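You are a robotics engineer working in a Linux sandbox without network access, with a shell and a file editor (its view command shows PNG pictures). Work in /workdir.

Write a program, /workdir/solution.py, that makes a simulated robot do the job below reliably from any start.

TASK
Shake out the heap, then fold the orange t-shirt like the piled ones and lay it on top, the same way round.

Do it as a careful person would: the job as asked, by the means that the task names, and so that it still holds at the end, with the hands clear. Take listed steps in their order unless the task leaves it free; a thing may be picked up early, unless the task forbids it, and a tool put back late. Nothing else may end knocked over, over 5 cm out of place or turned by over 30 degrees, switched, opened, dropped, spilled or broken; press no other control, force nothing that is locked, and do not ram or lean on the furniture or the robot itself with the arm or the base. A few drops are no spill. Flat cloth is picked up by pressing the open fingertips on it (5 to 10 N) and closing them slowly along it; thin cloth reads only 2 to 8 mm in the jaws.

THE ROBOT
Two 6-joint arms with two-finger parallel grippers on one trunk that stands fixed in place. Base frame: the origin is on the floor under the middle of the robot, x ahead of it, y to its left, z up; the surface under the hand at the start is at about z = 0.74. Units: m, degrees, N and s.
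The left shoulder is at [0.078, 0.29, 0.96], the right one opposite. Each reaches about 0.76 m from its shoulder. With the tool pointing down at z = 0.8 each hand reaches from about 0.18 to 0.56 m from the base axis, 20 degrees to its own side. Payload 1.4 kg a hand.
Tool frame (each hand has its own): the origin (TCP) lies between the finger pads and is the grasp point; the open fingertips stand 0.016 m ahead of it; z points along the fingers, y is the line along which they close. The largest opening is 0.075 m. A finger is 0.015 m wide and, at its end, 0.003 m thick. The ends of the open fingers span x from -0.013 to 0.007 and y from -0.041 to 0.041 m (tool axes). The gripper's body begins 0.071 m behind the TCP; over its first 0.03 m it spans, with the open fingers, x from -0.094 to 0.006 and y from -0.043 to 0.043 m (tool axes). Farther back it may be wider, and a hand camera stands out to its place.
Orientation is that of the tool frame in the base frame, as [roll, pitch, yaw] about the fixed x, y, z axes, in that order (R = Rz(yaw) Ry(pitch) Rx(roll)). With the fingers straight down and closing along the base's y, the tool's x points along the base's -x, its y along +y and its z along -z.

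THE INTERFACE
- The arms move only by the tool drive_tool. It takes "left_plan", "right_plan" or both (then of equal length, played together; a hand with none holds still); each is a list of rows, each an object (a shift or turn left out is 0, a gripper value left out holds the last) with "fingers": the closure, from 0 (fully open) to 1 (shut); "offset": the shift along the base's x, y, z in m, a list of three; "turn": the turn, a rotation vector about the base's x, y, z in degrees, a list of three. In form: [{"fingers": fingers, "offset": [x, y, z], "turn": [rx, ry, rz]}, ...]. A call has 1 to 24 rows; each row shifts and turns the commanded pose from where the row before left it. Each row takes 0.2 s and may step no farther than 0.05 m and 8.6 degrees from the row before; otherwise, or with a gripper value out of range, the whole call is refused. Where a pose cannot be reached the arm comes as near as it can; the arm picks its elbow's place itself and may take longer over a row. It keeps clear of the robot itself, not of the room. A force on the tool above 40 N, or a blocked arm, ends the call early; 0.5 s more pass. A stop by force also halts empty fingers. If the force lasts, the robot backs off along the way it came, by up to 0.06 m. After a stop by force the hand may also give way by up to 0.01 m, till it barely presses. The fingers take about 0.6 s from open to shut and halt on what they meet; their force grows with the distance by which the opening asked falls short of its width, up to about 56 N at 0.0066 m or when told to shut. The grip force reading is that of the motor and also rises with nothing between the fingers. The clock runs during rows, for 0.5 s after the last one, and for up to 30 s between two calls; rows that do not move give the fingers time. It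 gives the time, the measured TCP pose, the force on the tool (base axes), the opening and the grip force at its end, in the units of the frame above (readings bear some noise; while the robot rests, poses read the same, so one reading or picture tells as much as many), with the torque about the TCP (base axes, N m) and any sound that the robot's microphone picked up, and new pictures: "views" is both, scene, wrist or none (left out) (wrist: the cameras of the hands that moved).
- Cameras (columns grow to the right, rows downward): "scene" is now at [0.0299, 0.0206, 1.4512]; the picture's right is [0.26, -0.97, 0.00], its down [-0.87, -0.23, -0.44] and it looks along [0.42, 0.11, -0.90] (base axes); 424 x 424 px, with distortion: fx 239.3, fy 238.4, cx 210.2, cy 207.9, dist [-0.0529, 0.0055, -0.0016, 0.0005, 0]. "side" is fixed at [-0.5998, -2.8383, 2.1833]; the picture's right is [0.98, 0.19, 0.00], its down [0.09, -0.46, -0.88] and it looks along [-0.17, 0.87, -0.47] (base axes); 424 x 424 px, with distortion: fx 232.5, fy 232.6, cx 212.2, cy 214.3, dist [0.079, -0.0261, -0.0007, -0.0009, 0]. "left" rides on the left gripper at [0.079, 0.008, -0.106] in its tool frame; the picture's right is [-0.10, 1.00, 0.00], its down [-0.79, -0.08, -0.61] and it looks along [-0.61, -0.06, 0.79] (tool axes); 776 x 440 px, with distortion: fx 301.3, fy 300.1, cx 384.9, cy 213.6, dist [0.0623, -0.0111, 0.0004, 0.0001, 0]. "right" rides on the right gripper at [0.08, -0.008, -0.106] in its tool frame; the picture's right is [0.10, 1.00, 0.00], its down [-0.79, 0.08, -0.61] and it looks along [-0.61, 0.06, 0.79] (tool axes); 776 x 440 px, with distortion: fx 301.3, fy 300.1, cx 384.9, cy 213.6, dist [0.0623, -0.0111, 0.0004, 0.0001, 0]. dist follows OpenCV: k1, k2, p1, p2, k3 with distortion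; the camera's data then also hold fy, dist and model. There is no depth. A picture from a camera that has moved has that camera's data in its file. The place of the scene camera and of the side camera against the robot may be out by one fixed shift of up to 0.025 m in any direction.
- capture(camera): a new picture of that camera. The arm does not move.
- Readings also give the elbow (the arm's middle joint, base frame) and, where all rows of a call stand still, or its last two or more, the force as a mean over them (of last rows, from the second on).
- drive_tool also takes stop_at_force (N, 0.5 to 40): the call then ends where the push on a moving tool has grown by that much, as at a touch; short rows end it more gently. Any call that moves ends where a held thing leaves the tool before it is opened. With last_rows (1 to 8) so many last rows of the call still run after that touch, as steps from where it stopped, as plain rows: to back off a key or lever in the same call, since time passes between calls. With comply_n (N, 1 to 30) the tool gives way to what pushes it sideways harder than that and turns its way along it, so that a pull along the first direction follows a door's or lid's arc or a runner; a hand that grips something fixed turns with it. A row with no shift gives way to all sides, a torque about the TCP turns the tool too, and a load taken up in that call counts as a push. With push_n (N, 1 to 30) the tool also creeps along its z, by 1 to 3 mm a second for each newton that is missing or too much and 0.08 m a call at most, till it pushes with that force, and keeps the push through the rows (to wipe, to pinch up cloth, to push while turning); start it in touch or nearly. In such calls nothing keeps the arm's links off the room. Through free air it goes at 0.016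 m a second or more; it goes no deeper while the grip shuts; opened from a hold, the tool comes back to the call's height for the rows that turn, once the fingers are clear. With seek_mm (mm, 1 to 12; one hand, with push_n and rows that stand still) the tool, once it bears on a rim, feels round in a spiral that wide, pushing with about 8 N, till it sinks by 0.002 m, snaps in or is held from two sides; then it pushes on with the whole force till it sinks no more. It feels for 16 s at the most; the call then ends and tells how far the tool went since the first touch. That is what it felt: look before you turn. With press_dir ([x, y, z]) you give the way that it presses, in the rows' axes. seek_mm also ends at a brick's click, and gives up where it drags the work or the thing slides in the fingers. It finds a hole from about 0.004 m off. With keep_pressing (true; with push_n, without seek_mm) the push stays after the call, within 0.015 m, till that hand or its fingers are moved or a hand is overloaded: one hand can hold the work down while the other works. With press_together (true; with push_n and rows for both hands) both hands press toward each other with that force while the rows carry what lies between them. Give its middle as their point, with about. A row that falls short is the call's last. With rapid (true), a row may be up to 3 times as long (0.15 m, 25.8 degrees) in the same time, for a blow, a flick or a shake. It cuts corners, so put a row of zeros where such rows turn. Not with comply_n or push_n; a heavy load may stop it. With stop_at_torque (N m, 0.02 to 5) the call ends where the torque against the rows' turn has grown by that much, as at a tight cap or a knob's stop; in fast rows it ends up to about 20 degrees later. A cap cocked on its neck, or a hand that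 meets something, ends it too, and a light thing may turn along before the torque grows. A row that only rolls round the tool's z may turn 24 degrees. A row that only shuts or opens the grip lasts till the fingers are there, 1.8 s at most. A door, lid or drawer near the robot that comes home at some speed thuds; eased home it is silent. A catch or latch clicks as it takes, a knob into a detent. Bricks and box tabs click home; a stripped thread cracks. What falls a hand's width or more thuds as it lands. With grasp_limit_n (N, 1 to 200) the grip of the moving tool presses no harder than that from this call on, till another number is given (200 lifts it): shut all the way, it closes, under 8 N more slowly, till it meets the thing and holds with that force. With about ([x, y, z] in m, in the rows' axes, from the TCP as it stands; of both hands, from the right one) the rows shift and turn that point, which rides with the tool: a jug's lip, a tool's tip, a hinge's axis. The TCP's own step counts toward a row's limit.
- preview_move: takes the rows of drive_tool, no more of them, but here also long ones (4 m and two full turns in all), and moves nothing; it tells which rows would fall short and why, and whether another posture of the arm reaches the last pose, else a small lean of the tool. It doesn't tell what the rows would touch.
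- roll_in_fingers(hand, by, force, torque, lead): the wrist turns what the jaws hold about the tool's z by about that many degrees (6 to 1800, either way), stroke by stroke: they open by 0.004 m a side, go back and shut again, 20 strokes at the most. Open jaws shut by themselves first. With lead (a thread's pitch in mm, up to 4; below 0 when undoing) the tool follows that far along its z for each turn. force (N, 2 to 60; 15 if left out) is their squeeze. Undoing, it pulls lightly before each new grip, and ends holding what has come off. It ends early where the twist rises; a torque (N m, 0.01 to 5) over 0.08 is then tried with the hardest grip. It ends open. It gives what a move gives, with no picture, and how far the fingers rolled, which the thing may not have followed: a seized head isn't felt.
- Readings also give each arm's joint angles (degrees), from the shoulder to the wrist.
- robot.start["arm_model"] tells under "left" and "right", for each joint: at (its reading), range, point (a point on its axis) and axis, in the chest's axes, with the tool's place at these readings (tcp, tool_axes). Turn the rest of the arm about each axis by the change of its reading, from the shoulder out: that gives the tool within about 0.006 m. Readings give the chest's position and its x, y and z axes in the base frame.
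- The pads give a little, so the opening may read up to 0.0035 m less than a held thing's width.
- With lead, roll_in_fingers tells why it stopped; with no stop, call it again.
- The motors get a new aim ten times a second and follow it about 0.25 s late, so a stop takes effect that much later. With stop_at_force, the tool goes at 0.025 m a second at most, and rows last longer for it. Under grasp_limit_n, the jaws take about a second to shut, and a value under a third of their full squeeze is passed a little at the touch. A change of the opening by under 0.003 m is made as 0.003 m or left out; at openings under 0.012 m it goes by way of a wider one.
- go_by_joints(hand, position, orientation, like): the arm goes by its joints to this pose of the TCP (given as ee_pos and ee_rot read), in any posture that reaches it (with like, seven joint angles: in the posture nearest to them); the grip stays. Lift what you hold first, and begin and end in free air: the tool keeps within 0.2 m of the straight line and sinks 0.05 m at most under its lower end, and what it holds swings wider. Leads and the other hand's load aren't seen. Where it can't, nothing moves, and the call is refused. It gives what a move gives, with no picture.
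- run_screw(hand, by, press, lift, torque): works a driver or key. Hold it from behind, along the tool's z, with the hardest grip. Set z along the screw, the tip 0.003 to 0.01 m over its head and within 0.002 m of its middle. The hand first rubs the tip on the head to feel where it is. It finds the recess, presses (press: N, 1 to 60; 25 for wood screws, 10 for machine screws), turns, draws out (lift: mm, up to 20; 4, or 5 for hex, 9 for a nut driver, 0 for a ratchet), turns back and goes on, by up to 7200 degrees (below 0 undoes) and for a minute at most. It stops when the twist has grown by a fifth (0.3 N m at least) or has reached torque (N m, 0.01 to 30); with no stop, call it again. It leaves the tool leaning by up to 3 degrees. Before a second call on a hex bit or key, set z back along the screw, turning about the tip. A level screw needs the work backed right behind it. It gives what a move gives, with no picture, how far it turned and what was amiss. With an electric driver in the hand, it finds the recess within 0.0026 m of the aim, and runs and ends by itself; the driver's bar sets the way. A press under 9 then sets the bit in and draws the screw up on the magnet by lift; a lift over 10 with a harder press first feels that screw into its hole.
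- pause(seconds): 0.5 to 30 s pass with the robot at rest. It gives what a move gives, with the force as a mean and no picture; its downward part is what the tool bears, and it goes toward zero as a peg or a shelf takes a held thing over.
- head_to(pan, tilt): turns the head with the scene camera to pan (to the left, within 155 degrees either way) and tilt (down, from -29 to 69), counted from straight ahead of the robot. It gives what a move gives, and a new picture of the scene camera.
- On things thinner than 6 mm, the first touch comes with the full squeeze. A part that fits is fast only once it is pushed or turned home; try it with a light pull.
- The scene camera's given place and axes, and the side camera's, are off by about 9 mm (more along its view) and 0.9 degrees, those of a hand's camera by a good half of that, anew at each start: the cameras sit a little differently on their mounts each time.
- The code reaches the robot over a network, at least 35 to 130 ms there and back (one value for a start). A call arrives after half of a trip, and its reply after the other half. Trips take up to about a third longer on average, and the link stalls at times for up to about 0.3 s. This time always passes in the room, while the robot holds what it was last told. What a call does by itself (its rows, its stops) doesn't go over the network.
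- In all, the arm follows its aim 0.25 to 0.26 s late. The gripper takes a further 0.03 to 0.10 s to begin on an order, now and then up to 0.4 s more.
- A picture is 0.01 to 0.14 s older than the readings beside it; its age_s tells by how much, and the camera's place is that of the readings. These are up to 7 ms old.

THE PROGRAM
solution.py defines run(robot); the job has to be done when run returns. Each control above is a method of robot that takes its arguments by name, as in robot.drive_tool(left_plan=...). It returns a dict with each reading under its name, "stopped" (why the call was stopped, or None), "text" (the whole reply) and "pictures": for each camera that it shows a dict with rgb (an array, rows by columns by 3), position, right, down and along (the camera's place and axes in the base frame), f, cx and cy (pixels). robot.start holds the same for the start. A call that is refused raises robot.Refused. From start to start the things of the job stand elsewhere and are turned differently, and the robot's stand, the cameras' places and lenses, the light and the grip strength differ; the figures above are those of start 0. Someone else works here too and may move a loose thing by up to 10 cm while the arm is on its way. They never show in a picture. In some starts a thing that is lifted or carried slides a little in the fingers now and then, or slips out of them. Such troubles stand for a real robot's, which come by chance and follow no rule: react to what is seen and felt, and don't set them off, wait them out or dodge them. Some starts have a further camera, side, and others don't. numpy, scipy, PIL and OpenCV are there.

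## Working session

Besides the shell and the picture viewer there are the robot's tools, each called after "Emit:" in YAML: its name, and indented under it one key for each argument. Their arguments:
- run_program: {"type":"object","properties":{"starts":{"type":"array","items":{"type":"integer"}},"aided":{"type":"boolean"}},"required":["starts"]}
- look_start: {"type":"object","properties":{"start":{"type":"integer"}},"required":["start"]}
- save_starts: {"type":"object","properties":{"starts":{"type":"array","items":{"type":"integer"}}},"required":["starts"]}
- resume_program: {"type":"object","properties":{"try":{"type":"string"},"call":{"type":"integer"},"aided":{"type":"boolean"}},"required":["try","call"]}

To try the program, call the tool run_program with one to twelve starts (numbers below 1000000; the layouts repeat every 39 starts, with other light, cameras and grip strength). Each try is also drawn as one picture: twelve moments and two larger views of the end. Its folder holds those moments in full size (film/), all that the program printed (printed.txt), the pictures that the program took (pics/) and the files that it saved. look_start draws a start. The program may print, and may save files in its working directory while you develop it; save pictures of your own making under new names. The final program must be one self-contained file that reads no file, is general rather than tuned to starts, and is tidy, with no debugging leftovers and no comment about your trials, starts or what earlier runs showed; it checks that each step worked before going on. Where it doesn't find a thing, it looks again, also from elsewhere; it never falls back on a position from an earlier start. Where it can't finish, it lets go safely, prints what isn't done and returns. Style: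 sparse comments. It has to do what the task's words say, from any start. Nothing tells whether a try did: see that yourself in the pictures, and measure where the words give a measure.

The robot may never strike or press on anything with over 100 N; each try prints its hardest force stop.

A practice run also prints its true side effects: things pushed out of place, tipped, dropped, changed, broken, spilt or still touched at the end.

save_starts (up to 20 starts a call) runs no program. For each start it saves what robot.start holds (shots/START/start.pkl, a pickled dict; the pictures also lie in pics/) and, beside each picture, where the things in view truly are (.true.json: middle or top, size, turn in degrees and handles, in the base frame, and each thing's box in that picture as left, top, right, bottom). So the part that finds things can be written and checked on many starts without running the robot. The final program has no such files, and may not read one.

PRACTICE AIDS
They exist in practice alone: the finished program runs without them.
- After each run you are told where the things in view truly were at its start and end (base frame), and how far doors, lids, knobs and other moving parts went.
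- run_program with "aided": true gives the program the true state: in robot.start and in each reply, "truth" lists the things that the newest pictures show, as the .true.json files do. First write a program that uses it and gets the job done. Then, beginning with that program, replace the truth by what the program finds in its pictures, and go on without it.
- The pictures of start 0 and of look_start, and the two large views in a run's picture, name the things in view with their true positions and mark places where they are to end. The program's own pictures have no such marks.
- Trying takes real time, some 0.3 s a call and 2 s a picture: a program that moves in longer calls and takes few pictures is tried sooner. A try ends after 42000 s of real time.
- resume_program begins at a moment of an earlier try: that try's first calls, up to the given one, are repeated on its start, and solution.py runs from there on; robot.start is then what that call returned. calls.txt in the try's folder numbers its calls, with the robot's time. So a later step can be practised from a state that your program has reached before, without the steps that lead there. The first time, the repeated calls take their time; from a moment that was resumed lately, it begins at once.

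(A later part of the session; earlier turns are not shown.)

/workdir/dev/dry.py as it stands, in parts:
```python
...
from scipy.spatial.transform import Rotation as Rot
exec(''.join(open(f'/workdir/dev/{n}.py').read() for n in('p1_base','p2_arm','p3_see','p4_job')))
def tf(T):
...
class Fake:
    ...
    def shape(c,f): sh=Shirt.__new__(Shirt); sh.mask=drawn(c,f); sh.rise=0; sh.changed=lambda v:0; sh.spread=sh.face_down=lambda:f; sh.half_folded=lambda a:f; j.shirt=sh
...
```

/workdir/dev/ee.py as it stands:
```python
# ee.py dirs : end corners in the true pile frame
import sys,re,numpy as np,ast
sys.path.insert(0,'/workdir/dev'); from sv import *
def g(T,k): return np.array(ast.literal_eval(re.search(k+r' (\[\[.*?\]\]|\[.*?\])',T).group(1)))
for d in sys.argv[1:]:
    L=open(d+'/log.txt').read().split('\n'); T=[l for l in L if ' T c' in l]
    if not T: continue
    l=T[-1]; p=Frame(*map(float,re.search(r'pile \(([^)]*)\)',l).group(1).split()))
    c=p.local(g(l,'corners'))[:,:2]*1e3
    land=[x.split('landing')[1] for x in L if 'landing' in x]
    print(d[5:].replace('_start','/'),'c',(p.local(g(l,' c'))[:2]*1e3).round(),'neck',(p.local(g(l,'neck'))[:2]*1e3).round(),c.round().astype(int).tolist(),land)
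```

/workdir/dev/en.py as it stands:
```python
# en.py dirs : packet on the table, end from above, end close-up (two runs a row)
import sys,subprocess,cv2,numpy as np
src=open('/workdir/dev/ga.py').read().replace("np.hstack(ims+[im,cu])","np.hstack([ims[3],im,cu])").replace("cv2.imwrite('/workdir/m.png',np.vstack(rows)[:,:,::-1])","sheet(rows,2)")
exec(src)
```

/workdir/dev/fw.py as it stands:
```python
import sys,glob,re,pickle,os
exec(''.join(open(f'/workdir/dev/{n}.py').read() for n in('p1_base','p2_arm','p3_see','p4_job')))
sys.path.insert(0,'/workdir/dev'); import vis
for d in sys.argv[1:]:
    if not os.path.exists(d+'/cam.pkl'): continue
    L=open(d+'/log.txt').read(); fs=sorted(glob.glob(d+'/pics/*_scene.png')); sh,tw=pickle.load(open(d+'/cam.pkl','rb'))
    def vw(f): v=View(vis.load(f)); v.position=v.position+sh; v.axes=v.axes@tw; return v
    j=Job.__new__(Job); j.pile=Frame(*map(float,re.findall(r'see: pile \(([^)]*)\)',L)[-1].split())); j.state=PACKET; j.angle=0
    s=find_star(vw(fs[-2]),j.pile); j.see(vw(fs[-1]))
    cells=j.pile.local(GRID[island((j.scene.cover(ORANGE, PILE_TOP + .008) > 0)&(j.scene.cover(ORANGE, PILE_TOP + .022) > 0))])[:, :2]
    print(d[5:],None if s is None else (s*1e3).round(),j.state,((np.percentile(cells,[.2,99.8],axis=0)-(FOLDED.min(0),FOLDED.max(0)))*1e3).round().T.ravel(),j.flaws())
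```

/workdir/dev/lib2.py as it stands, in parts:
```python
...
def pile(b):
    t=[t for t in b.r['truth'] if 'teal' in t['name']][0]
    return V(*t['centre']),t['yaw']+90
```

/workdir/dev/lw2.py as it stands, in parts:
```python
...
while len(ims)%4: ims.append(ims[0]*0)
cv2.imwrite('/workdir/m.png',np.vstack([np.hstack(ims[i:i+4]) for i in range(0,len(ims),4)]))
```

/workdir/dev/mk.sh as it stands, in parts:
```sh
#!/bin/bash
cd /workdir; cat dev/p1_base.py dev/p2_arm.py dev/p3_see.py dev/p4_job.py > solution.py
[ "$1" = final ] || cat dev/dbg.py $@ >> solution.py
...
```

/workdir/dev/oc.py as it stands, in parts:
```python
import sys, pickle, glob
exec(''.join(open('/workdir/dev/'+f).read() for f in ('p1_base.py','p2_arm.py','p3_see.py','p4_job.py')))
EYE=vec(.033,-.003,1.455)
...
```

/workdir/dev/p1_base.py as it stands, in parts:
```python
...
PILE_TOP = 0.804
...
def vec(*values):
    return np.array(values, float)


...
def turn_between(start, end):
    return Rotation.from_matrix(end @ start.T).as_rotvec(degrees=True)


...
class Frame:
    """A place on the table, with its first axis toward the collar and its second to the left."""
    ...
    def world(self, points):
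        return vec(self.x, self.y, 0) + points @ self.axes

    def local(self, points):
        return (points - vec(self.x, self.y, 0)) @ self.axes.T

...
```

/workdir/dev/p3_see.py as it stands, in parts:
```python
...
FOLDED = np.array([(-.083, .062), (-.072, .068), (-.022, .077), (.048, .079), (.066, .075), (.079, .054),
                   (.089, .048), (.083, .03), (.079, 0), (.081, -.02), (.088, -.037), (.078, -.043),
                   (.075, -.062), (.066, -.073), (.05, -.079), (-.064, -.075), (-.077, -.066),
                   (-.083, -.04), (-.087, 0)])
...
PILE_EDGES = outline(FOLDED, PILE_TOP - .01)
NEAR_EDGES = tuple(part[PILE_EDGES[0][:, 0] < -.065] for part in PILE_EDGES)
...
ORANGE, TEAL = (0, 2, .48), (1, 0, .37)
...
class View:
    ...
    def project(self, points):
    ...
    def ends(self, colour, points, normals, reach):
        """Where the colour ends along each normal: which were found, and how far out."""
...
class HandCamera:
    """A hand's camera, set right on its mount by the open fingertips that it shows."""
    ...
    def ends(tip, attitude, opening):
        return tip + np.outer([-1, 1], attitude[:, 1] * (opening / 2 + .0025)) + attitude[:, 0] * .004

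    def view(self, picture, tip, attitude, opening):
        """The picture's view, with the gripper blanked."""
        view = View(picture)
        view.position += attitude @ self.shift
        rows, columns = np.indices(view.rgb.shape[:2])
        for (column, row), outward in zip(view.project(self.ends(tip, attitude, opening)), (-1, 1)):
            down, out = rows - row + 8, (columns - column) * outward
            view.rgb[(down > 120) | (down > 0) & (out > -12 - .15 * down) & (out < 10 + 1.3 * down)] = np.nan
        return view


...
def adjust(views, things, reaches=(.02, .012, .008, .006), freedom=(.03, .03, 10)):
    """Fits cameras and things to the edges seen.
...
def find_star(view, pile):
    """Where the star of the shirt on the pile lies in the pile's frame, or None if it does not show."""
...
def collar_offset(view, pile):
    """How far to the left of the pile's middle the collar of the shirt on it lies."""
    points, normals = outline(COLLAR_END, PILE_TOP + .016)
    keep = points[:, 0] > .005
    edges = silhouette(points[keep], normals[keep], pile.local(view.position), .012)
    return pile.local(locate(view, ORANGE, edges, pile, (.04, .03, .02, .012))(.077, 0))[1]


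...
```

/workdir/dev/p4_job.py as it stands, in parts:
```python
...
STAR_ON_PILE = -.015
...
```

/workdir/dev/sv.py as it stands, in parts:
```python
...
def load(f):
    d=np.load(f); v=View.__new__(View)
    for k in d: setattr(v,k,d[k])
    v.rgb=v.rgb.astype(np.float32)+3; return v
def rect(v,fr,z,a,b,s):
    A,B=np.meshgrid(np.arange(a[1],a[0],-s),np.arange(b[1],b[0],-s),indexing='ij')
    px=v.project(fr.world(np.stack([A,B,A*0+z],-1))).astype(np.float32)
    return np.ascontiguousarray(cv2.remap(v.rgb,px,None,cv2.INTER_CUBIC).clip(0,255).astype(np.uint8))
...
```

Emit:
run_program:
  starts: [159,162,169,173,179,180,181,186,187,158,178,167]
  aided: true

```text
start 159: the program ran to its end; ended at 275 s after 116 calls; force stops 0; side effects: none; picture: runs/059_start159/film.png
truly, at the start (base frame, m): orange baby t-shirt middle [0.411, 0.136, 0.742], its own corners (two of the hem, then the upper outer ends) [[0.251, 0.295, 0.742], [0.212, 0.029, 0.744], [0.468, -0.084, 0.743], [0.528, 0.33, 0.743]], the middle of its top edge [0.571, 0.112, 0.742], 100% lying open; folded teal t-shirt middle [0.327, -0.293, 0.794], turned -93.0 degrees; folded blue t-shirt middle [0.33, -0.294, 0.774], turned -92.0 degrees; folded cream t-shirt middle [0.327, -0.298, 0.754], turned -93.0 degrees; clothes tray middle [0.328, -0.293, 0.746], turned -93.0 degrees
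truly, at the end (base frame, m): orange baby t-shirt middle [0.307, -0.293, 0.818], its own corners (two of the hem, then the upper outer ends) [[0.353, -0.287, 0.808], [0.361, -0.342, 0.813], [0.345, -0.279, 0.82], [0.328, -0.286, 0.815]], the middle of its top edge [0.405, -0.309, 0.806], 30% lying open; folded teal t-shirt middle [0.327, -0.293, 0.794], turned -93.0 degrees; folded blue t-shirt middle [0.33, -0.294, 0.774], turned -92.0 degrees; folded cream t-shirt middle [0.327, -0.298, 0.754], turned -93.0 degrees; clothes tray middle [0.328, -0.293, 0.746], turned -93.0 degrees
END c [-20.  -1.] top 0.839 neck [ 79. -12.]

start 162: the program ran to its end; ended at 301 s after 126 calls; force stops 0; side effects: none; picture: runs/059_start162/film.png
truly, at the start (base frame, m): orange baby t-shirt middle [0.439, 0.16, 0.742], its own corners (two of the hem, then the upper outer ends) [[0.285, 0.325, 0.742], [0.236, 0.06, 0.744], [0.488, -0.062, 0.743], [0.563, 0.349, 0.743]], the middle of its top edge [0.598, 0.131, 0.742], 100% lying open; folded teal t-shirt middle [0.344, -0.264, 0.794], turned -90.0 degrees; folded blue t-shirt middle [0.348, -0.263, 0.774], turned -90.0 degrees; folded cream t-shirt middle [0.344, -0.267, 0.754], turned -91.0 degrees; clothes tray middle [0.345, -0.263, 0.746], turned -90.0 degrees
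truly, at the end (base frame, m): orange baby t-shirt middle [0.338, -0.258, 0.818], its own corners (two of the hem, then the upper outer ends) [[0.383, -0.25, 0.808], [0.377, -0.316, 0.813], [0.372, -0.251, 0.82], [0.357, -0.243, 0.814]], the middle of its top edge [0.44, -0.254, 0.794], 30% lying open; folded teal t-shirt middle [0.343, -0.264, 0.794], turned -90.0 degrees; folded blue t-shirt middle [0.348, -0.263, 0.774], turned -90.0 degrees; folded cream t-shirt middle [0.344, -0.267, 0.754], turned -91.0 degrees; clothes tray middle [0.345, -0.263, 0.746], turned -90.0 degrees
Missed the fingers got no hold of the fold
END c [-5.  6.] top 0.839 neck [97. 10.]

start 169: the program ran to its end; ended at 269 s after 115 calls; force stops 0; side effects: none; picture: runs/059_start169/film.png
truly, at the start (base frame, m): orange baby t-shirt middle [0.373, 0.141, 0.742], its own corners (two of the hem, then the upper outer ends) [[0.214, 0.301, 0.742], [0.173, 0.035, 0.744], [0.429, -0.079, 0.743], [0.492, 0.334, 0.743]], the middle of its top edge [0.533, 0.116, 0.742], 100% lying open; folded teal t-shirt middle [0.324, -0.296, 0.794], turned -63.0 degrees; folded blue t-shirt middle [0.325, -0.292, 0.774], turned -62.0 degrees; folded cream t-shirt middle [0.325, -0.295, 0.754], turned -64.0 degrees; clothes tray middle [0.325, -0.295, 0.746], turned -63.0 degrees
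truly, at the end (base frame, m): orange baby t-shirt middle [0.3, -0.303, 0.817], its own corners (two of the hem, then the upper outer ends) [[0.345, -0.267, 0.808], [0.372, -0.295, 0.811], [0.299, -0.292, 0.821], [0.347, -0.297, 0.813]], the middle of its top edge [0.373, -0.259, 0.806], 28% lying open; folded teal t-shirt middle [0.324, -0.296, 0.794], turned -63.0 degrees; folded blue t-shirt middle [0.325, -0.292, 0.774], turned -62.0 degrees; folded cream t-shirt middle [0.324, -0.295, 0.754], turned -64.0 degrees; clothes tray middle [0.324, -0.295, 0.746], turned -63.0 degrees
Not done: an edge of the shirt is 2.6 cm off the pile's
END c [-25.   5.] top 0.839 neck [60. 11.]

start 173: the program ran to its end; ended at 315 s after 131 calls; force stops 0; side effects: none; picture: runs/059_start173/film.png
truly, at the start (base frame, m): orange baby t-shirt middle [0.426, 0.028, 0.742], its own corners (two of the hem, then the upper outer ends) [[0.237, 0.154, 0.742], [0.25, -0.115, 0.744], [0.523, -0.177, 0.743], [0.503, 0.241, 0.743]], the middle of its top edge [0.586, 0.036, 0.742], 100% lying open; folded teal t-shirt middle [0.324, -0.377, 0.794], turned -72.0 degrees; folded blue t-shirt middle [0.327, -0.37, 0.774], turned -72.0 degrees; folded cream t-shirt middle [0.326, -0.374, 0.754], turned -73.0 degrees; clothes tray middle [0.325, -0.376, 0.746], turned -72.0 degrees
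truly, at the end (base frame, m): orange baby t-shirt middle [0.317, -0.379, 0.818], its own corners (two of the hem, then the upper outer ends) [[0.353, -0.369, 0.812], [0.365, -0.446, 0.812], [0.349, -0.373, 0.823], [0.356, -0.381, 0.805]], the middle of its top edge [0.418, -0.365, 0.797], 31% lying open; folded teal t-shirt middle [0.324, -0.377, 0.794], turned -72.0 degrees; folded blue t-shirt middle [0.327, -0.37, 0.774], turned -72.0 degrees; folded cream t-shirt middle [0.326, -0.374, 0.754], turned -73.0 degrees; clothes tray middle [0.325, -0.376, 0.746], turned -72.0 degrees
Missed the fingers got no hold of the fold
END c [-7.  0.] top 0.845 neck [ 93. -18.]

start 179: the program ran to its end; ended at 306 s after 121 calls; force stops 0; side effects: none; picture: runs/059_start179/film.png
truly, at the start (base frame, m): orange baby t-shirt middle [0.384, 0.219, 0.742], its own corners (two of the hem, then the upper outer ends) [[0.174, 0.303, 0.742], [0.243, 0.043, 0.744], [0.522, 0.039, 0.743], [0.416, 0.443, 0.743]], the middle of its top edge [0.54, 0.26, 0.742], 100% lying open; folded teal t-shirt middle [0.296, -0.242, 0.794], turned -81.0 degrees; folded blue t-shirt middle [0.3, -0.235, 0.774], turned -80.0 degrees; folded cream t-shirt middle [0.298, -0.239, 0.754], turned -81.0 degrees; clothes tray middle [0.297, -0.241, 0.746], turned -81.0 degrees
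truly, at the end (base frame, m): orange baby t-shirt middle [0.295, -0.251, 0.818], its own corners (two of the hem, then the upper outer ends) [[0.345, -0.193, 0.819], [0.346, -0.298, 0.807], [0.319, -0.257, 0.81], [0.335, -0.232, 0.805]], the middle of its top edge [0.39, -0.253, 0.797], 31% lying open; folded teal t-shirt middle [0.295, -0.242, 0.794], turned -81.0 degrees; folded blue t-shirt middle [0.3, -0.235, 0.774], turned -80.0 degrees; folded cream t-shirt middle [0.298, -0.238, 0.754], turned -81.0 degrees; clothes tray middle [0.296, -0.241, 0.746], turned -81.0 degrees
END c [-1. -9.] top 0.842 neck [ 92. -26.]

start 180: the program ran to its end; ended at 285 s after 121 calls; force stops 0; side effects: none; picture: runs/059_start180/film.png
truly, at the start (base frame, m): orange baby t-shirt middle [0.389, 0.066, 0.742], its own corners (two of the hem, then the upper outer ends) [[0.256, 0.249, 0.742], [0.175, -0.008, 0.744], [0.41, -0.16, 0.743], [0.536, 0.239, 0.743]], the middle of its top edge [0.543, 0.018, 0.742], 100% lying open; folded teal t-shirt middle [0.335, -0.4, 0.794], turned -80.0 degrees; folded blue t-shirt middle [0.339, -0.393, 0.774], turned -79.0 degrees; folded cream t-shirt middle [0.337, -0.396, 0.754], turned -81.0 degrees; clothes tray middle [0.336, -0.399, 0.746], turned -80.0 degrees
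truly, at the end (base frame, m): orange baby t-shirt middle [0.33, -0.383, 0.816], its own corners (two of the hem, then the upper outer ends) [[0.376, -0.395, 0.808], [0.374, -0.427, 0.808], [0.39, -0.366, 0.816], [0.387, -0.383, 0.805]], the middle of its top edge [0.429, -0.387, 0.794], 31% lying open; folded teal t-shirt middle [0.335, -0.4, 0.794], turned -80.0 degrees; folded blue t-shirt middle [0.339, -0.393, 0.774], turned -79.0 degrees; folded cream t-shirt middle [0.337, -0.396, 0.754], turned -81.0 degrees; clothes tray middle [0.336, -0.399, 0.746], turned -80.0 degrees
!! 71 fold_hem>unclasp right hand out of reach, appro
END c [-2. 18.] top 0.837 neck [95. -4.]

start 181: the program ran to its end; ended at 292 s after 117 calls; force stops 0; side effects: none; picture: runs/059_start181/film.png
truly, at the start (base frame, m): orange baby t-shirt middle [0.438, 0.084, 0.742], its own corners (two of the hem, then the upper outer ends) [[0.223, 0.156, 0.742], [0.307, -0.1, 0.744], [0.587, -0.087, 0.743], [0.457, 0.31, 0.743]], the middle of its top edge [0.591, 0.134, 0.742], 100% lying open; folded teal t-shirt middle [0.314, -0.289, 0.794], turned -89.0 degrees; folded blue t-shirt middle [0.32, -0.287, 0.774], turned -88.0 degrees; folded cream t-shirt middle [0.316, -0.291, 0.754], turned -90.0 degrees; clothes tray middle [0.315, -0.288, 0.746], turned -89.0 degrees
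truly, at the end (base frame, m): orange baby t-shirt middle [0.309, -0.283, 0.818], its own corners (two of the hem, then the upper outer ends) [[0.349, -0.268, 0.811], [0.357, -0.317, 0.812], [0.341, -0.277, 0.824], [0.333, -0.29, 0.814]], the middle of its top edge [0.409, -0.266, 0.797], 30% lying open; folded teal t-shirt middle [0.314, -0.289, 0.794], turned -89.0 degrees; folded blue t-shirt middle [0.32, -0.287, 0.774], turned -88.0 degrees; folded cream t-shirt middle [0.316, -0.291, 0.754], turned -90.0 degrees; clothes tray middle [0.315, -0.288, 0.746], turned -89.0 degrees
Missed the fingers got no hold of the fold
END c [-5.  6.] top 0.84 neck [95. 21.]

start 186: the program ran to its end; ended at 310 s after 130 calls; force stops 1, the hardest at 40 N; side effects: none; picture: runs/059_start186/film.png
truly, at the start (base frame, m): orange baby t-shirt middle [0.396, 0.023, 0.742], its own corners (two of the hem, then the upper outer ends) [[0.25, 0.196, 0.742], [0.188, -0.066, 0.744], [0.434, -0.2, 0.743], [0.53, 0.207, 0.743]], the middle of its top edge [0.553, -0.014, 0.742], 100% lying open; folded teal t-shirt middle [0.285, -0.333, 0.794], turned -87.0 degrees; folded blue t-shirt middle [0.29, -0.33, 0.774], turned -86.0 degrees; folded cream t-shirt middle [0.287, -0.334, 0.754], turned -88.0 degrees; clothes tray middle [0.286, -0.333, 0.746], turned -87.0 degrees
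truly, at the end (base frame, m): orange baby t-shirt middle [0.28, -0.333, 0.819], its own corners (two of the hem, then the upper outer ends) [[0.335, -0.316, 0.812], [0.342, -0.383, 0.817], [0.287, -0.323, 0.829], [0.309, -0.322, 0.818]], the middle of its top edge [0.375, -0.353, 0.803], 29% lying open; folded teal t-shirt middle [0.285, -0.333, 0.794], turned -87.0 degrees; folded blue t-shirt middle [0.29, -0.33, 0.774], turned -86.0 degrees; folded cream t-shirt middle [0.287, -0.334, 0.754], turned -88.0 degrees; clothes tray middle [0.286, -0.333, 0.746], turned -87.0 degrees
!! 69 fold_hem>gather stopped in row 2 (left hand): 
Missed the fingers got no hold of the hem
END c [-5.  0.] top 0.841 neck [ 89. -25.]

start 187: the program ran to its end; ended at 278 s after 114 calls; force stops 0; side effects: none; picture: runs/059_start187/film.png
truly, at the start (base frame, m): orange baby t-shirt middle [0.448, 0.187, 0.742], its own corners (two of the hem, then the upper outer ends) [[0.231, 0.25, 0.742], [0.325, -0.002, 0.744], [0.603, 0.022, 0.743], [0.458, 0.414, 0.743]], the middle of its top edge [0.599, 0.243, 0.742], 100% lying open; folded teal t-shirt middle [0.344, -0.213, 0.794], turned -79.0 degrees; folded blue t-shirt middle [0.348, -0.205, 0.774], turned -78.0 degrees; folded cream t-shirt middle [0.346, -0.209, 0.754], turned -79.0 degrees; clothes tray middle [0.345, -0.212, 0.746], turned -79.0 degrees
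truly, at the end (base frame, m): orange baby t-shirt middle [0.325, -0.22, 0.821], its own corners (two of the hem, then the upper outer ends) [[0.382, -0.214, 0.811], [0.388, -0.252, 0.807], [0.354, -0.184, 0.828], [0.313, -0.221, 0.816]], the middle of its top edge [0.42, -0.204, 0.806], 27% lying open; folded teal t-shirt middle [0.344, -0.213, 0.794], turned -79.0 degrees; folded blue t-shirt middle [0.348, -0.205, 0.774], turned -78.0 degrees
END c [-20.  -3.] top 0.843 neck [76. -6.]

start 158: the program ran to its end; ended at 288 s after 122 calls; force stops 0; side effects: none; picture: runs/059_start158/film.png
truly, at the start (base frame, m): orange baby t-shirt middle [0.504, 0.199, 0.742], its own corners (two of the hem, then the upper outer ends) [[0.307, 0.31, 0.742], [0.341, 0.043, 0.744], [0.617, 0.002, 0.743], [0.566, 0.417, 0.743]], the middle of its top edge [0.664, 0.219, 0.742], 100% lying open; folded teal t-shirt middle [0.42, -0.261, 0.794], turned -70.0 degrees; folded blue t-shirt middle [0.422, -0.254, 0.774], turned -70.0 degrees; folded cream t-shirt middle [0.421, -0.258, 0.754], turned -71.0 degrees; clothes tray middle [0.42, -0.26, 0.746], turned -70.0 degrees
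truly, at the end (base frame, m): orange baby t-shirt middle [0.412, -0.268, 0.818], its own corners (two of the hem, then the upper outer ends) [[0.438, -0.195, 0.813], [0.454, -0.333, 0.8], [0.418, -0.244, 0.81], [0.457, -0.24, 0.805]], the middle of its top edge [0.514, -0.256, 0.799], 33% lying open; folded teal t-shirt middle [0.419, -0.261, 0.794], turned -70.0 degrees
!! 15 shake_out>carry>carry left hand out of reach, approa
!! 16 shake_out>carry>carry left hand out of reach, approa
!! 17 shake_out>carry>carry left hand out of reach, approa
END c [-9. -4.] top 0.844 neck [ 91. -28.]

start 178: the program ran to its end; ended at 279 s after 112 calls; force stops 0; side effects: none; picture: runs/059_start178/film.png
truly, at the start (base frame, m): orange baby t-shirt middle [0.397, 0.174, 0.742], its own corners (two of the hem, then the upper outer ends) [[0.238, 0.336, 0.742], [0.196, 0.07, 0.744], [0.45, -0.046, 0.743], [0.516, 0.367, 0.743]], the middle of its top edge [0.555, 0.149, 0.742], 100% lying open; folded teal t-shirt middle [0.386, -0.226, 0.794], turned -79.0 degrees; folded blue t-shirt middle [0.39, -0.219, 0.774], turned -78.0 degrees; folded cream t-shirt middle [0.388, -0.222, 0.754], turned -80.0 degrees; clothes tray middle [0.387, -0.225, 0.746], turned -79.0 degrees; pizza box right side middle [0.384, 0.252, 0.571], turned to 0.0 degrees (shut 90.0, open 0.0); pizza box middle [0.495, 0.252, 0.571], turned 180.0 degrees
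truly, at the end (base frame, m): orange baby t-shirt middle [0.379, -0.226, 0.82], its own corners (two of the hem, then the upper outer ends) [[0.443, -0.2, 0.811], [0.443, -0.24, 0.812], [0.409, -0.198, 0.838], [0.386, -0.225, 0.816]], the middle of its top edge [0.45, -0.213, 0.806], 27% lying open; folded teal t-shirt middle [0.384, -0.232, 0.794], turned -80.0 degrees
truly, parts that move: pizza box right side turns from 90 (shut) to 0 (open) degrees: 0 at the start, 0 to 0 on the way, 0 at the end; pizza box lid turns from 90 (shut) to 0 (open) degrees: 0 at the start, 0 to 0 on the way, 0 at the end
END c [-4.  7.] top 0.845 neck [68.  7.]

start 167: the program ran to its end; ended at 293 s after 122 calls; force stops 0; side effects: none; picture: runs/059_start167/film.png
truly, at the start (base frame, m): orange baby t-shirt middle [0.477, 0.036, 0.742], its own corners (two of the hem, then the upper outer ends) [[0.341, 0.217, 0.742], [0.265, -0.041, 0.744], [0.502, -0.189, 0.743], [0.621, 0.211, 0.743]], the middle of its top edge [0.632, -0.01, 0.742], 100% lying open; folded teal t-shirt middle [0.493, -0.383, 0.794], turned -81.0 degrees; folded blue t-shirt middle [0.497, -0.376, 0.774], turned -80.0 degrees; folded cream t-shirt middle [0.495, -0.379, 0.754], turned -81.0 degrees; clothes tray middle [0.494, -0.382, 0.746], turned -81.0 degrees
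truly, at the end (base frame, m): orange baby t-shirt middle [0.481, -0.371, 0.819], its own corners (two of the hem, then the upper outer ends) [[0.53, -0.372, 0.812], [0.527, -0.411, 0.812], [0.496, -0.365, 0.818], [0.503, -0.345, 0.818]], the middle of its top edge [0.559, -0.359, 0.806], 28% lying open; folded teal t-shirt middle [0.493, -0.383, 0.794], turned -81.0 degrees; folded blue t-shirt middle [0.497, -0.376, 0.774], turned -80.0 degrees; folded cream t-shirt middle [0.495, -0.379, 0.754], turned -81.0 degrees; clothes tray middle [0.494, -0.382, 0.746], turned -81.0 degrees
Missed the fingers got no hold of the fold
END c [-10.  14.] top 0.843 neck [69. 13.]
```

```bash
cd /workdir; cat > dev/pk2.py <<'E'
import sys, pickle, glob
exec(''.join(open('/workdir/dev/'+f).read() for f in ('p1_base.py','p2_arm.py','p3_see.py','p4_job.py')))
def tr(T):
    o=[t for t in T if 'orange' in t['name']][0]; p=[t for t in T if 'teal' in t['name']]
    return o,(Frame(*p[0]['centre'][:2],p[0]['yaw']+90) if p else None)
def r(x): return '     -     ' if x is None else '%5.0f %5.0f'%tuple(np.array(x)[:2]*1e3)
ims=[]
for f in sys.argv[1:]:
    d=pickle.load(open(f,'rb')); pile=Frame(*d['pile']); P=tr(d['during'])[1] or pile
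    n=[P.local(np.array(tr(d[k])[0]['neck'])) for k in ('before','during','after')]
    cam=HandCamera.__new__(HandCamera); cam.shift=d['shift']; v0=cam.view(*d['sight']); tip=d['sight'][1]
    v=adjust([(v0, tip, vec(.006, .006, .003, 3, 3, 3))], [(TEAL, NEAR_EDGES, pile)], freedom=0)[0][0]
    s=find_star(v,pile); w=None if s is None else (s[0]-STAR_ON_PILE,collar_offset(v,pile))
    s0=find_star(v0,pile); w0=None if s0 is None else (s0[0]-STAR_ON_PILE,collar_offset(v0,pile))
    name=f.split('start')[-1][:-4].replace('/peek',':')
    print('%-6s neck %s | %s | %s  scene %s wrist %s raw %s turn %s'%(name,*map(r,n),r(d['scene']),r(w),r(w0),(pile.axes@turn_between(v0.axes,v.axes)).round(1)))
    im=np.ascontiguousarray(np.nan_to_num(v.rgb,nan=40).clip(0,255).astype(np.uint8)[:,:,::-1])
    for x,y in v.project(pile.world(PILE_EDGES[0])).clip(-9,2000): cv2.circle(im,(int(x),int(y)),1,(255,0,0),-1)
    x,y=v.project(np.array(tr(d['during'])[0]['neck'])); cv2.circle(im,(int(x),int(y)),3,(255,0,255),-1)
    im=cv2.resize(im[:350,180:680],None,fx=.8,fy=.8)
    cv2.putText(im,name+' n%d'%(n[1][1]*1e3),(5,275),0,.5,(255,255,255),1); ims.append(im)
while len(ims)%4: ims.append(ims[0]*0)
cv2.imwrite('/workdir/m.png',np.vstack([np.hstack(ims[i:i+4]) for i in range(0,min(len(ims),16),4)]))
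E
python3 dev/pk2.py runs/059_start*/peek*.pkl; python3 dev/ee.py runs/059_start* | cut -c1-110
```

```text
158:1  neck    91   -39 |    90   -41 |    90   -41  scene    12   -24 wrist    12    -4 raw     7   -10 turn [ 0.1 -1.   1.9]
158:2  neck    92   -33 |    92   -34 |    92   -34  scene    14   -19 wrist    14   -19 raw     9   -18 turn [-1.1 -0.7  3.4]
158:3  neck    93   -24 |    93   -24 |    93   -24  scene    14    -8 wrist    13     5 raw     9    43 turn [-1.1 -0.7  3.4]
159:1  neck    63    11 |    64    10 |    64    10  scene      -      wrist   -19    50 raw   -13     9 turn [-0.7  0.7  1.8]
159:2  neck    83   -12 |    82   -12 |    82   -12  scene    -9     3 wrist     3   -12 raw    11   -17 turn [0.1 0.9 1.9]
162:1  neck    95    27 |    95    24 |    95    25  scene     5    20 wrist     1    24 raw    -7    16 turn [ 0.4 -0.8  3.3]
162:2  neck    96    13 |    96    11 |    95    12  scene     1    11 wrist    -5    11 raw   -13     2 turn [ 0.2 -0.9  3.1]
167:1  neck    64    18 |    68    15 |    67    15  scene    -7     3 wrist   -10     8 raw   -20     6 turn [ 0.2 -1.1  1.3]
169:1  neck    64    10 |    64     7 |    64     7  scene      -      wrist    -9     1 raw    -4    -4 turn [-0.2  0.2  2.7]
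173:1  neck    96    20 |    95    18 |    95    18  scene      -      wrist     4    23 raw    -2     3 turn [ 1.8 -0.8  3.9]
173:2  neck    95    -3 |    93    -5 |    93    -5  scene      -      wrist    -1    16 raw    -5    -8 turn [ 1.9 -0.8  3.9]
173:3  neck    95   -16 |    94   -17 |    94   -17  scene      -      wrist     5    10 raw     1   -22 turn [ 1.9 -0.9  3.9]
178:1  neck    78    11 |    74     7 |    73     7  scene   -12    11 wrist      -      raw      -      turn [ 0.1 -0.8 -0.1]
179:1  neck    83     4 |    80     2 |    81     3  scene      -      wrist   -14    -0 raw   -14   -38 turn [-0.7 -0.   2.7]
179:2  neck    96    -2 |    96    -4 |    95    -4  scene      -      wrist     4    60 raw     8    -0 turn [-0.5 -0.   3.6]
179:3  neck    92   -23 |    91   -22 |    91   -25  scene      -      wrist     1    -0 raw     6    -0 turn [-0.7 -0.   3.3]
180:1  neck    94    22 |    93    20 |    93    20  scene   -13    31 wrist    -6    14 raw    -8    -7 turn [6.5 0.4 0.3]
180:2  neck    98    -2 |    96    -3 |    96    -3  scene     4    12 wrist     2   -16 raw     4   -12 turn [ 0.  -0.2  2.7]
180:3  neck    98    -4 |    98    -5 |    97    -5  scene     8    12 wrist    12    13 raw    10   -14 turn [5.9 0.5 0.2]
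181:1  neck    96    25 |    96    21 |    96    21  scene      -      wrist     1    10 raw     1   -10 turn [2.8 0.1 5.2]
186:1  neck    86   -15 |    85   -15 |    85   -15  scene      -      wrist    -7    13 raw    -2    16 turn [0.7 1.  1.4]
186:2  neck    90   -23 |    89   -25 |    89   -25  scene      -      wrist     3     1 raw     6     8 turn [0.1 0.6 3.1]
187:1  neck    74    34 |    72    32 |    73    33  scene    -3    33 wrist   -10    33 raw   -12    24 turn [ 0.1 -0.8  1.3]
187:2  neck    83    -5 |    80    -6 |    79    -6  scene     4    -3 wrist    -9    -0 raw    -8   -10 turn [ 3.7 -0.5  0.1]
059/158 c [-9. -4.] neck [ 91. -28.] [[-62, 70], [-90, -72], [89, -75], [95, 69]] ['>peek>carry t=223/2865 | l
059/159 c [-20.  -1.] neck [ 79. -12.] [[-94, -65], [65, -89], [72, 76], [-95, 62]] ['>peek>carry t=223/2770 |
059/162 c [-5.  6.] neck [97. 10.] [[-80, 61], [-78, -63], [92, -67], [94, 80]] ['>peek>carry t=248/3103 | l [
059/167 c [-10.  14.] neck [69. 13.] [[-64, 91], [-91, -43], [61, -76], [88, 70]] ['>peek>carry t=251/3192 | l
059/169 c [-25.   5.] neck [60. 11.] [[-101, 71], [-95, -69], [63, -67], [57, 89]] ['>peek>carry t=228/2902 | 
059/173 c [-7.  0.] neck [ 93. -18.] [[-71, 81], [-95, -43], [77, -86], [99, 69]] ['>peek>carry t=252/3394 | l
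059/178 c [-4.  7.] neck [68.  7.] [[-82, 66], [-82, -60], [71, -71], [70, 89]] ['>peek>carry t=237/3269 | l [
059/179 c [-1. -9.] neck [ 92. -26.] [[-74, 63], [-84, -74], [96, -74], [88, 70]] ['>peek>carry t=237/3066 | l
059/180 c [-2. 18.] neck [95. -4.] [[-60, 97], [-99, -23], [66, -84], [104, 74]] ['>peek>carry t=223/2859 | l 
059/181 c [-5.  6.] neck [95. 21.] [[-91, 59], [-83, -64], [90, -75], [81, 89]] ['>peek>carry t=246/3128 | l [
059/186 c [-5.  0.] neck [ 89. -25.] [[-89, -59], [88, -73], [90, 70], [-67, 77]] ['>peek>carry t=258/3107 | l
059/187 c [-20.  -3.] neck [76. -6.] [[-83, 55], [-102, -61], [61, -83], [72, 63]] ['>peek>carry t=225/3006 | 
```

View /workdir/m.png

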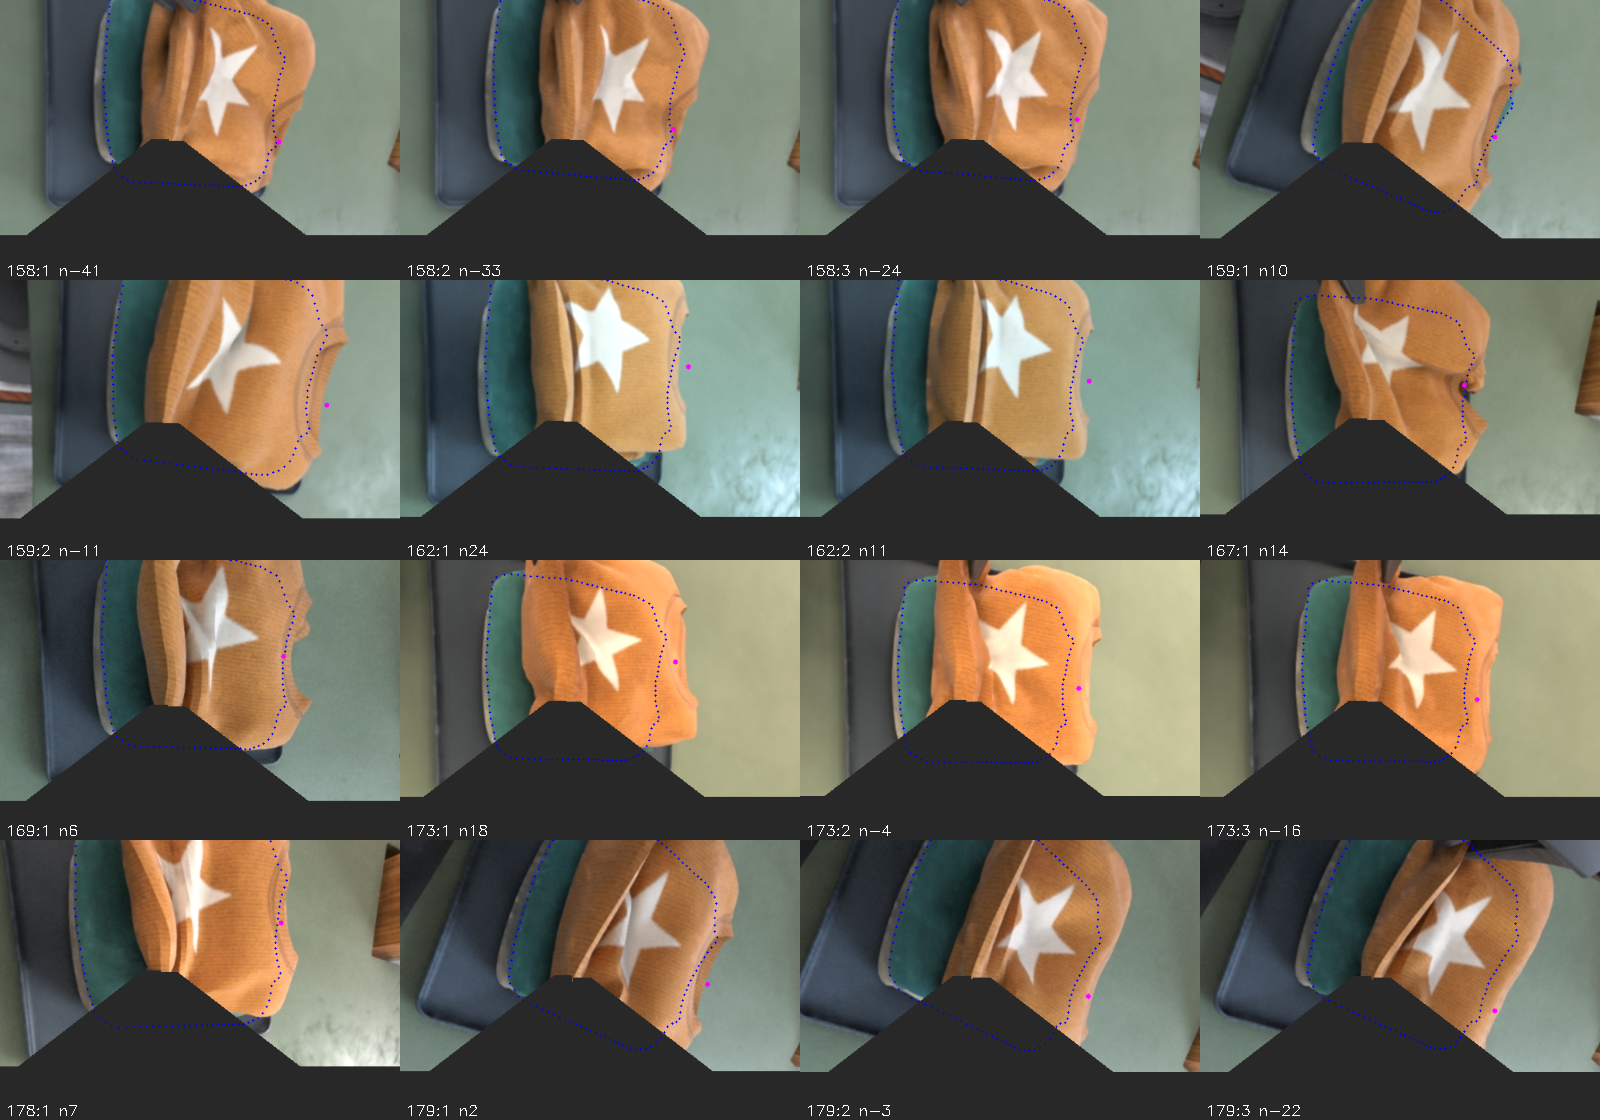

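```bash
cd /workdir; python3 dev/en.py runs/059_start*; python3 dev/fw.py runs/059_start*
```

```text
059_start158 [-25.   1.] 6 [-2. -3. -5.  9.] []
059_start159 [-36.   5.] 6 [-16.  -9.  -1.  -0.] []
059_start162 [-18.  16.] 6 [-1. -8. 11.  4.] []
059_start167 [-31.  18.] 6 [ -9. -16.   8.   3.] []
059_start169 [-51.  10.] 6 [-18. -26.  10.   7.] ["an edge of the shirt is 2.6 cm off the pile's"]
059_start173 [-21.   7.] 6 [-13.   2.  -3.   1.] []
059_start178 [-41.  10.] 6 [ -1. -12.   7.   9.] []
059_start179 [-18.  -7.] 6 [-0. -5. -8. -8.] []
059_start180 [-26.  21.] 6 [-13.  -7.   1.  15.] []
059_start181 [-22.  13.] 6 [-1. -4. 13. 10.] []
059_start186 [-18.   3.] 6 [-4. -0. -4. -5.] []
059_start187 [-36.   2.] 6 [-11. -11.   4.  -6.] []
```

View /workdir/m.png

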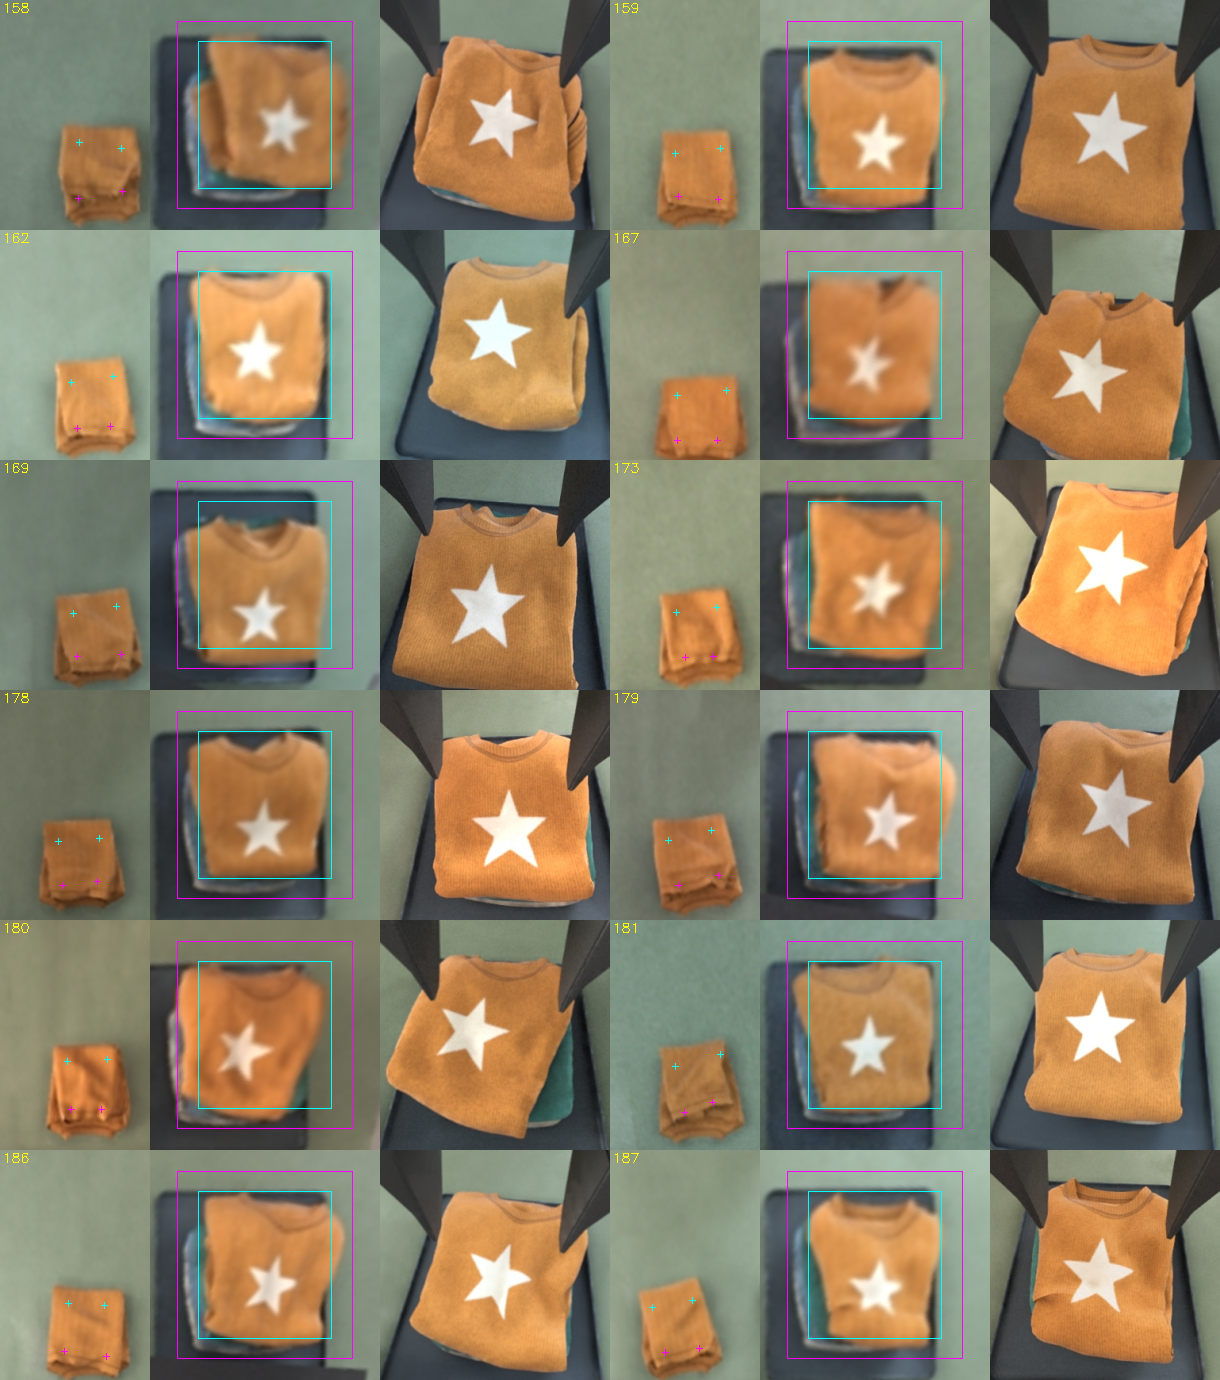

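```bash
cd /workdir; python3 - <<'E'
def sub(f,a,b):
    s=open(f).read(); assert s.count(a)==1,(f,a,s.count(a)); open(f,'w').write(s.replace(a,b))
sub('dev/p3_see.py',"""        rows, columns = np.indices(view.rgb.shape[:2])
""","""        rows, columns = np.indices(view.rgb.shape[:2])
        flare = 1.3 if opening > .02 else .85
""")
sub('dev/p3_see.py',"(out < 10 + 1.3 * down)","(out < 10 + flare * down)")
E
cat > dev/pk3.py <<'E'
import sys, pickle, glob
exec(''.join(open('/workdir/dev/'+f).read() for f in ('p1_base.py','p2_arm.py','p3_see.py','p4_job.py')))
sys.path.insert(0,'/workdir/dev'); from sv import rect
def tr(T):
    o=[t for t in T if 'orange' in t['name']][0]; p=[t for t in T if 'teal' in t['name']]
    return o,(Frame(*p[0]['centre'][:2],p[0]['yaw']+90) if p else None)
def r(x): return '     -     ' if x is None else '%5.0f %5.0f'%tuple(np.array(x)[:2]*1e3)
ims=[]
for f in sys.argv[1:]:
    d=pickle.load(open(f,'rb')); pile=Frame(*d['pile']); P=tr(d['during'])[1] or pile
    o=tr(d['during'])[0]; n=P.local(np.array(o['neck'])); c=P.local(np.array(o['centre']))
    cam=HandCamera.__new__(HandCamera); cam.shift=d['shift']; v0=cam.view(*d['sight']); tip=d['sight'][1]
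    v=adjust([(v0, tip, vec(.006, .006, .003, 3, 3, 3))], [(TEAL, NEAR_EDGES, pile)], freedom=0)[0][0]
    s=find_star(v,pile); z=PILE_TOP+.016
    pts=np.array([pile(a,-.077,z) for a in np.linspace(.015,.05,12)]); fo,of=v.ends(ORANGE,pts,0*pts-pile.axes[1],.04); side=-np.median(of[fo]) if fo.sum()>3 else np.nan
    B=np.linspace(-.05,.05,21); pts=np.array([pile(.083,b,z) for b in B]); f2,o2=v.ends(ORANGE,pts,0*pts+pile.axes[0],.04); far=np.median(o2[f2]); sl=np.degrees(np.polyfit(B[f2],o2[f2],1)[0])
    name=f.split('start')[-1][:-4].replace('/peek',':')
    print('%-6s neck %s c %s rot %4.0f | scene %s | star %s side %4.0f (%d) far %4.0f slope %4.0f  dtip %s'%(name,r(n),r(c),np.degrees(np.arctan2(*(n-c)[1::-1])),r(d['scene']),r(s),side*1e3,fo.sum(),far*1e3,-sl,(pile.axes@(v.position+v.axes@v0.axes.T@(tip-v0.position)-tip)*1e3).round()))
    v.rgb=np.nan_to_num(v.rgb,nan=30); sc=.26/260
    im=rect(v,pile,z,(-.13,.13),(-.13,.13),sc)[:260,:260].copy()
    cv2.polylines(im,[np.round((.13-FOLDED[:,::-1])/sc).astype(np.int32)],True,(0,255,255),1)
    cv2.circle(im,(int((.13-n[1])/sc),int((.13-n[0])/sc)),2,(255,0,255),-1)
    cv2.putText(im,name,(5,255),0,.5,(255,255,255),1); ims.append(im)
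while len(ims)%6: ims.append(ims[0]*0)
cv2.imwrite('/workdir/m.png',np.vstack([np.hstack(ims[i:i+6]) for i in range(0,len(ims),6)])[:,:,::-1])
E
python3 dev/pk3.py runs/059_start*/peek*.pkl
```

```text
158:1  neck    90   -41 c    -4    -4 rot  -22 | scene    12   -24 | star    -3    -1 side   -8 (10) far   -1 slope  -16  dtip [ 8. -7.  0.]
158:2  neck    92   -34 c    -0    -4 rot  -18 | scene    14   -19 | star    -2    -6 side   -9 (8) far   -3 slope  -12  dtip [ 8. -7.  0.]
158:3  neck    93   -24 c    -1    -4 rot  -12 | scene    14    -8 | star    -4    -1 side   -7 (10) far   -6 slope   -9  dtip [ 8. -7.  0.]
159:1  neck    64    10 c   -32     1 rot    5 | scene      -      | star   -34     1 side    9 (9) far  -30 slope   12  dtip [-5. -3. -0.]
159:2  neck    82   -12 c   -12    -2 rot   -6 | scene    -9     3 | star   -12    -2 side   -7 (12) far  -12 slope   -2  dtip [-5. -1.  0.]
162:1  neck    95    24 c    -2     9 rot    9 | scene     5    20 | star   -14    12 side   14 (12) far  -30 slope   18  dtip [9. 1. 0.]
162:2  neck    96    11 c    -4     5 rot    3 | scene     1    11 | star   -20    12 side   12 (12) far  -29 slope   10  dtip [10. -0.  0.]
167:1  neck    68    15 c    -6    11 rot    3 | scene    -7     3 | star   -25    21 side   11 (8) far  -10 slope   -1  dtip [10.  0.  0.]
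169:1  neck    64     7 c   -17     1 rot    4 | scene      -      | star   -23     3 side    2 (12) far  -12 slope    3  dtip [-1. -1.  0.]
173:1  neck    95    18 c    -4     9 rot    5 | scene      -      | star   -11    18 side   14 (6) far    8 slope   17  dtip [6. 8. 1.]
173:2  neck    93    -5 c    -6     3 rot   -5 | scene      -      | star   -16     9 side    3 (7) far    3 slope    4  dtip [ 6. 10.  1.]
173:3  neck    94   -17 c    -3    -1 rot   -9 | scene      -      | star   -10     9 side   -9 (4) far    3 slope   -1  dtip [6. 9. 1.]
178:1  neck    74     7 c     0     6 rot    1 | scene   -12    11 | star      -      side    6 (12) far  -20 slope   10  dtip [14. -5.  0.]
179:1  neck    80     2 c   -15    -3 rot    3 | scene      -      | star   -29    -3 side  nan (0) far  -16 slope    7  dtip [ 1. -3.  0.]
179:2  neck    96    -4 c     2    -3 rot   -0 | scene      -      | star   -11    -6 side  nan (0) far  -11 slope   -1  dtip [ 1. -3.  0.]
179:3  neck    91   -22 c     1    -8 rot   -9 | scene      -      | star   -14    -8 side  nan (0) far  -11 slope   -5  dtip [ 1. -4.  0.]
180:1  neck    93    20 c    -8    21 rot   -0 | scene   -13    31 | star   -21    25 side   16 (12) far   -2 slope    1  dtip [-1. 10.  1.]
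180:2  neck    96    -3 c     4    15 rot  -11 | scene     4    12 | star   -13    10 side   -6 (8) far   -6 slope    4  dtip [1. 1. 0.]
180:3  neck    98    -5 c     5    14 rot  -12 | scene     8    12 | star    -3    23 side   -1 (10) far   -4 slope   -3  dtip [-1. 11.  1.]
181:1  neck    96    21 c    -2     5 rot    9 | scene      -      | star   -12     2 side    7 (12) far  -16 slope    7  dtip [2. 4. 1.]
186:1  neck    85   -15 c    -8    -1 rot   -9 | scene      -      | star   -20     1 side  nan (0) far  -10 slope   -8  dtip [ -0. -15.   2.]
186:2  neck    89   -25 c    -2    -2 rot  -14 | scene      -      | star   -12     9 side  nan (0) far  -11 slope   -7  dtip [ -0. -14.   1.]
187:1  neck    72    32 c   -19     5 rot   16 | scene    -3    33 | star   -25     7 side   10 (12) far   -3 slope   16  dtip [4. 2. 0.]
187:2  neck    80    -6 c   -12    -4 rot   -2 | scene     4    -3 | star   -24    11 side    2 (12) far   -4 slope   -7  dtip [2. 5. 1.]
```

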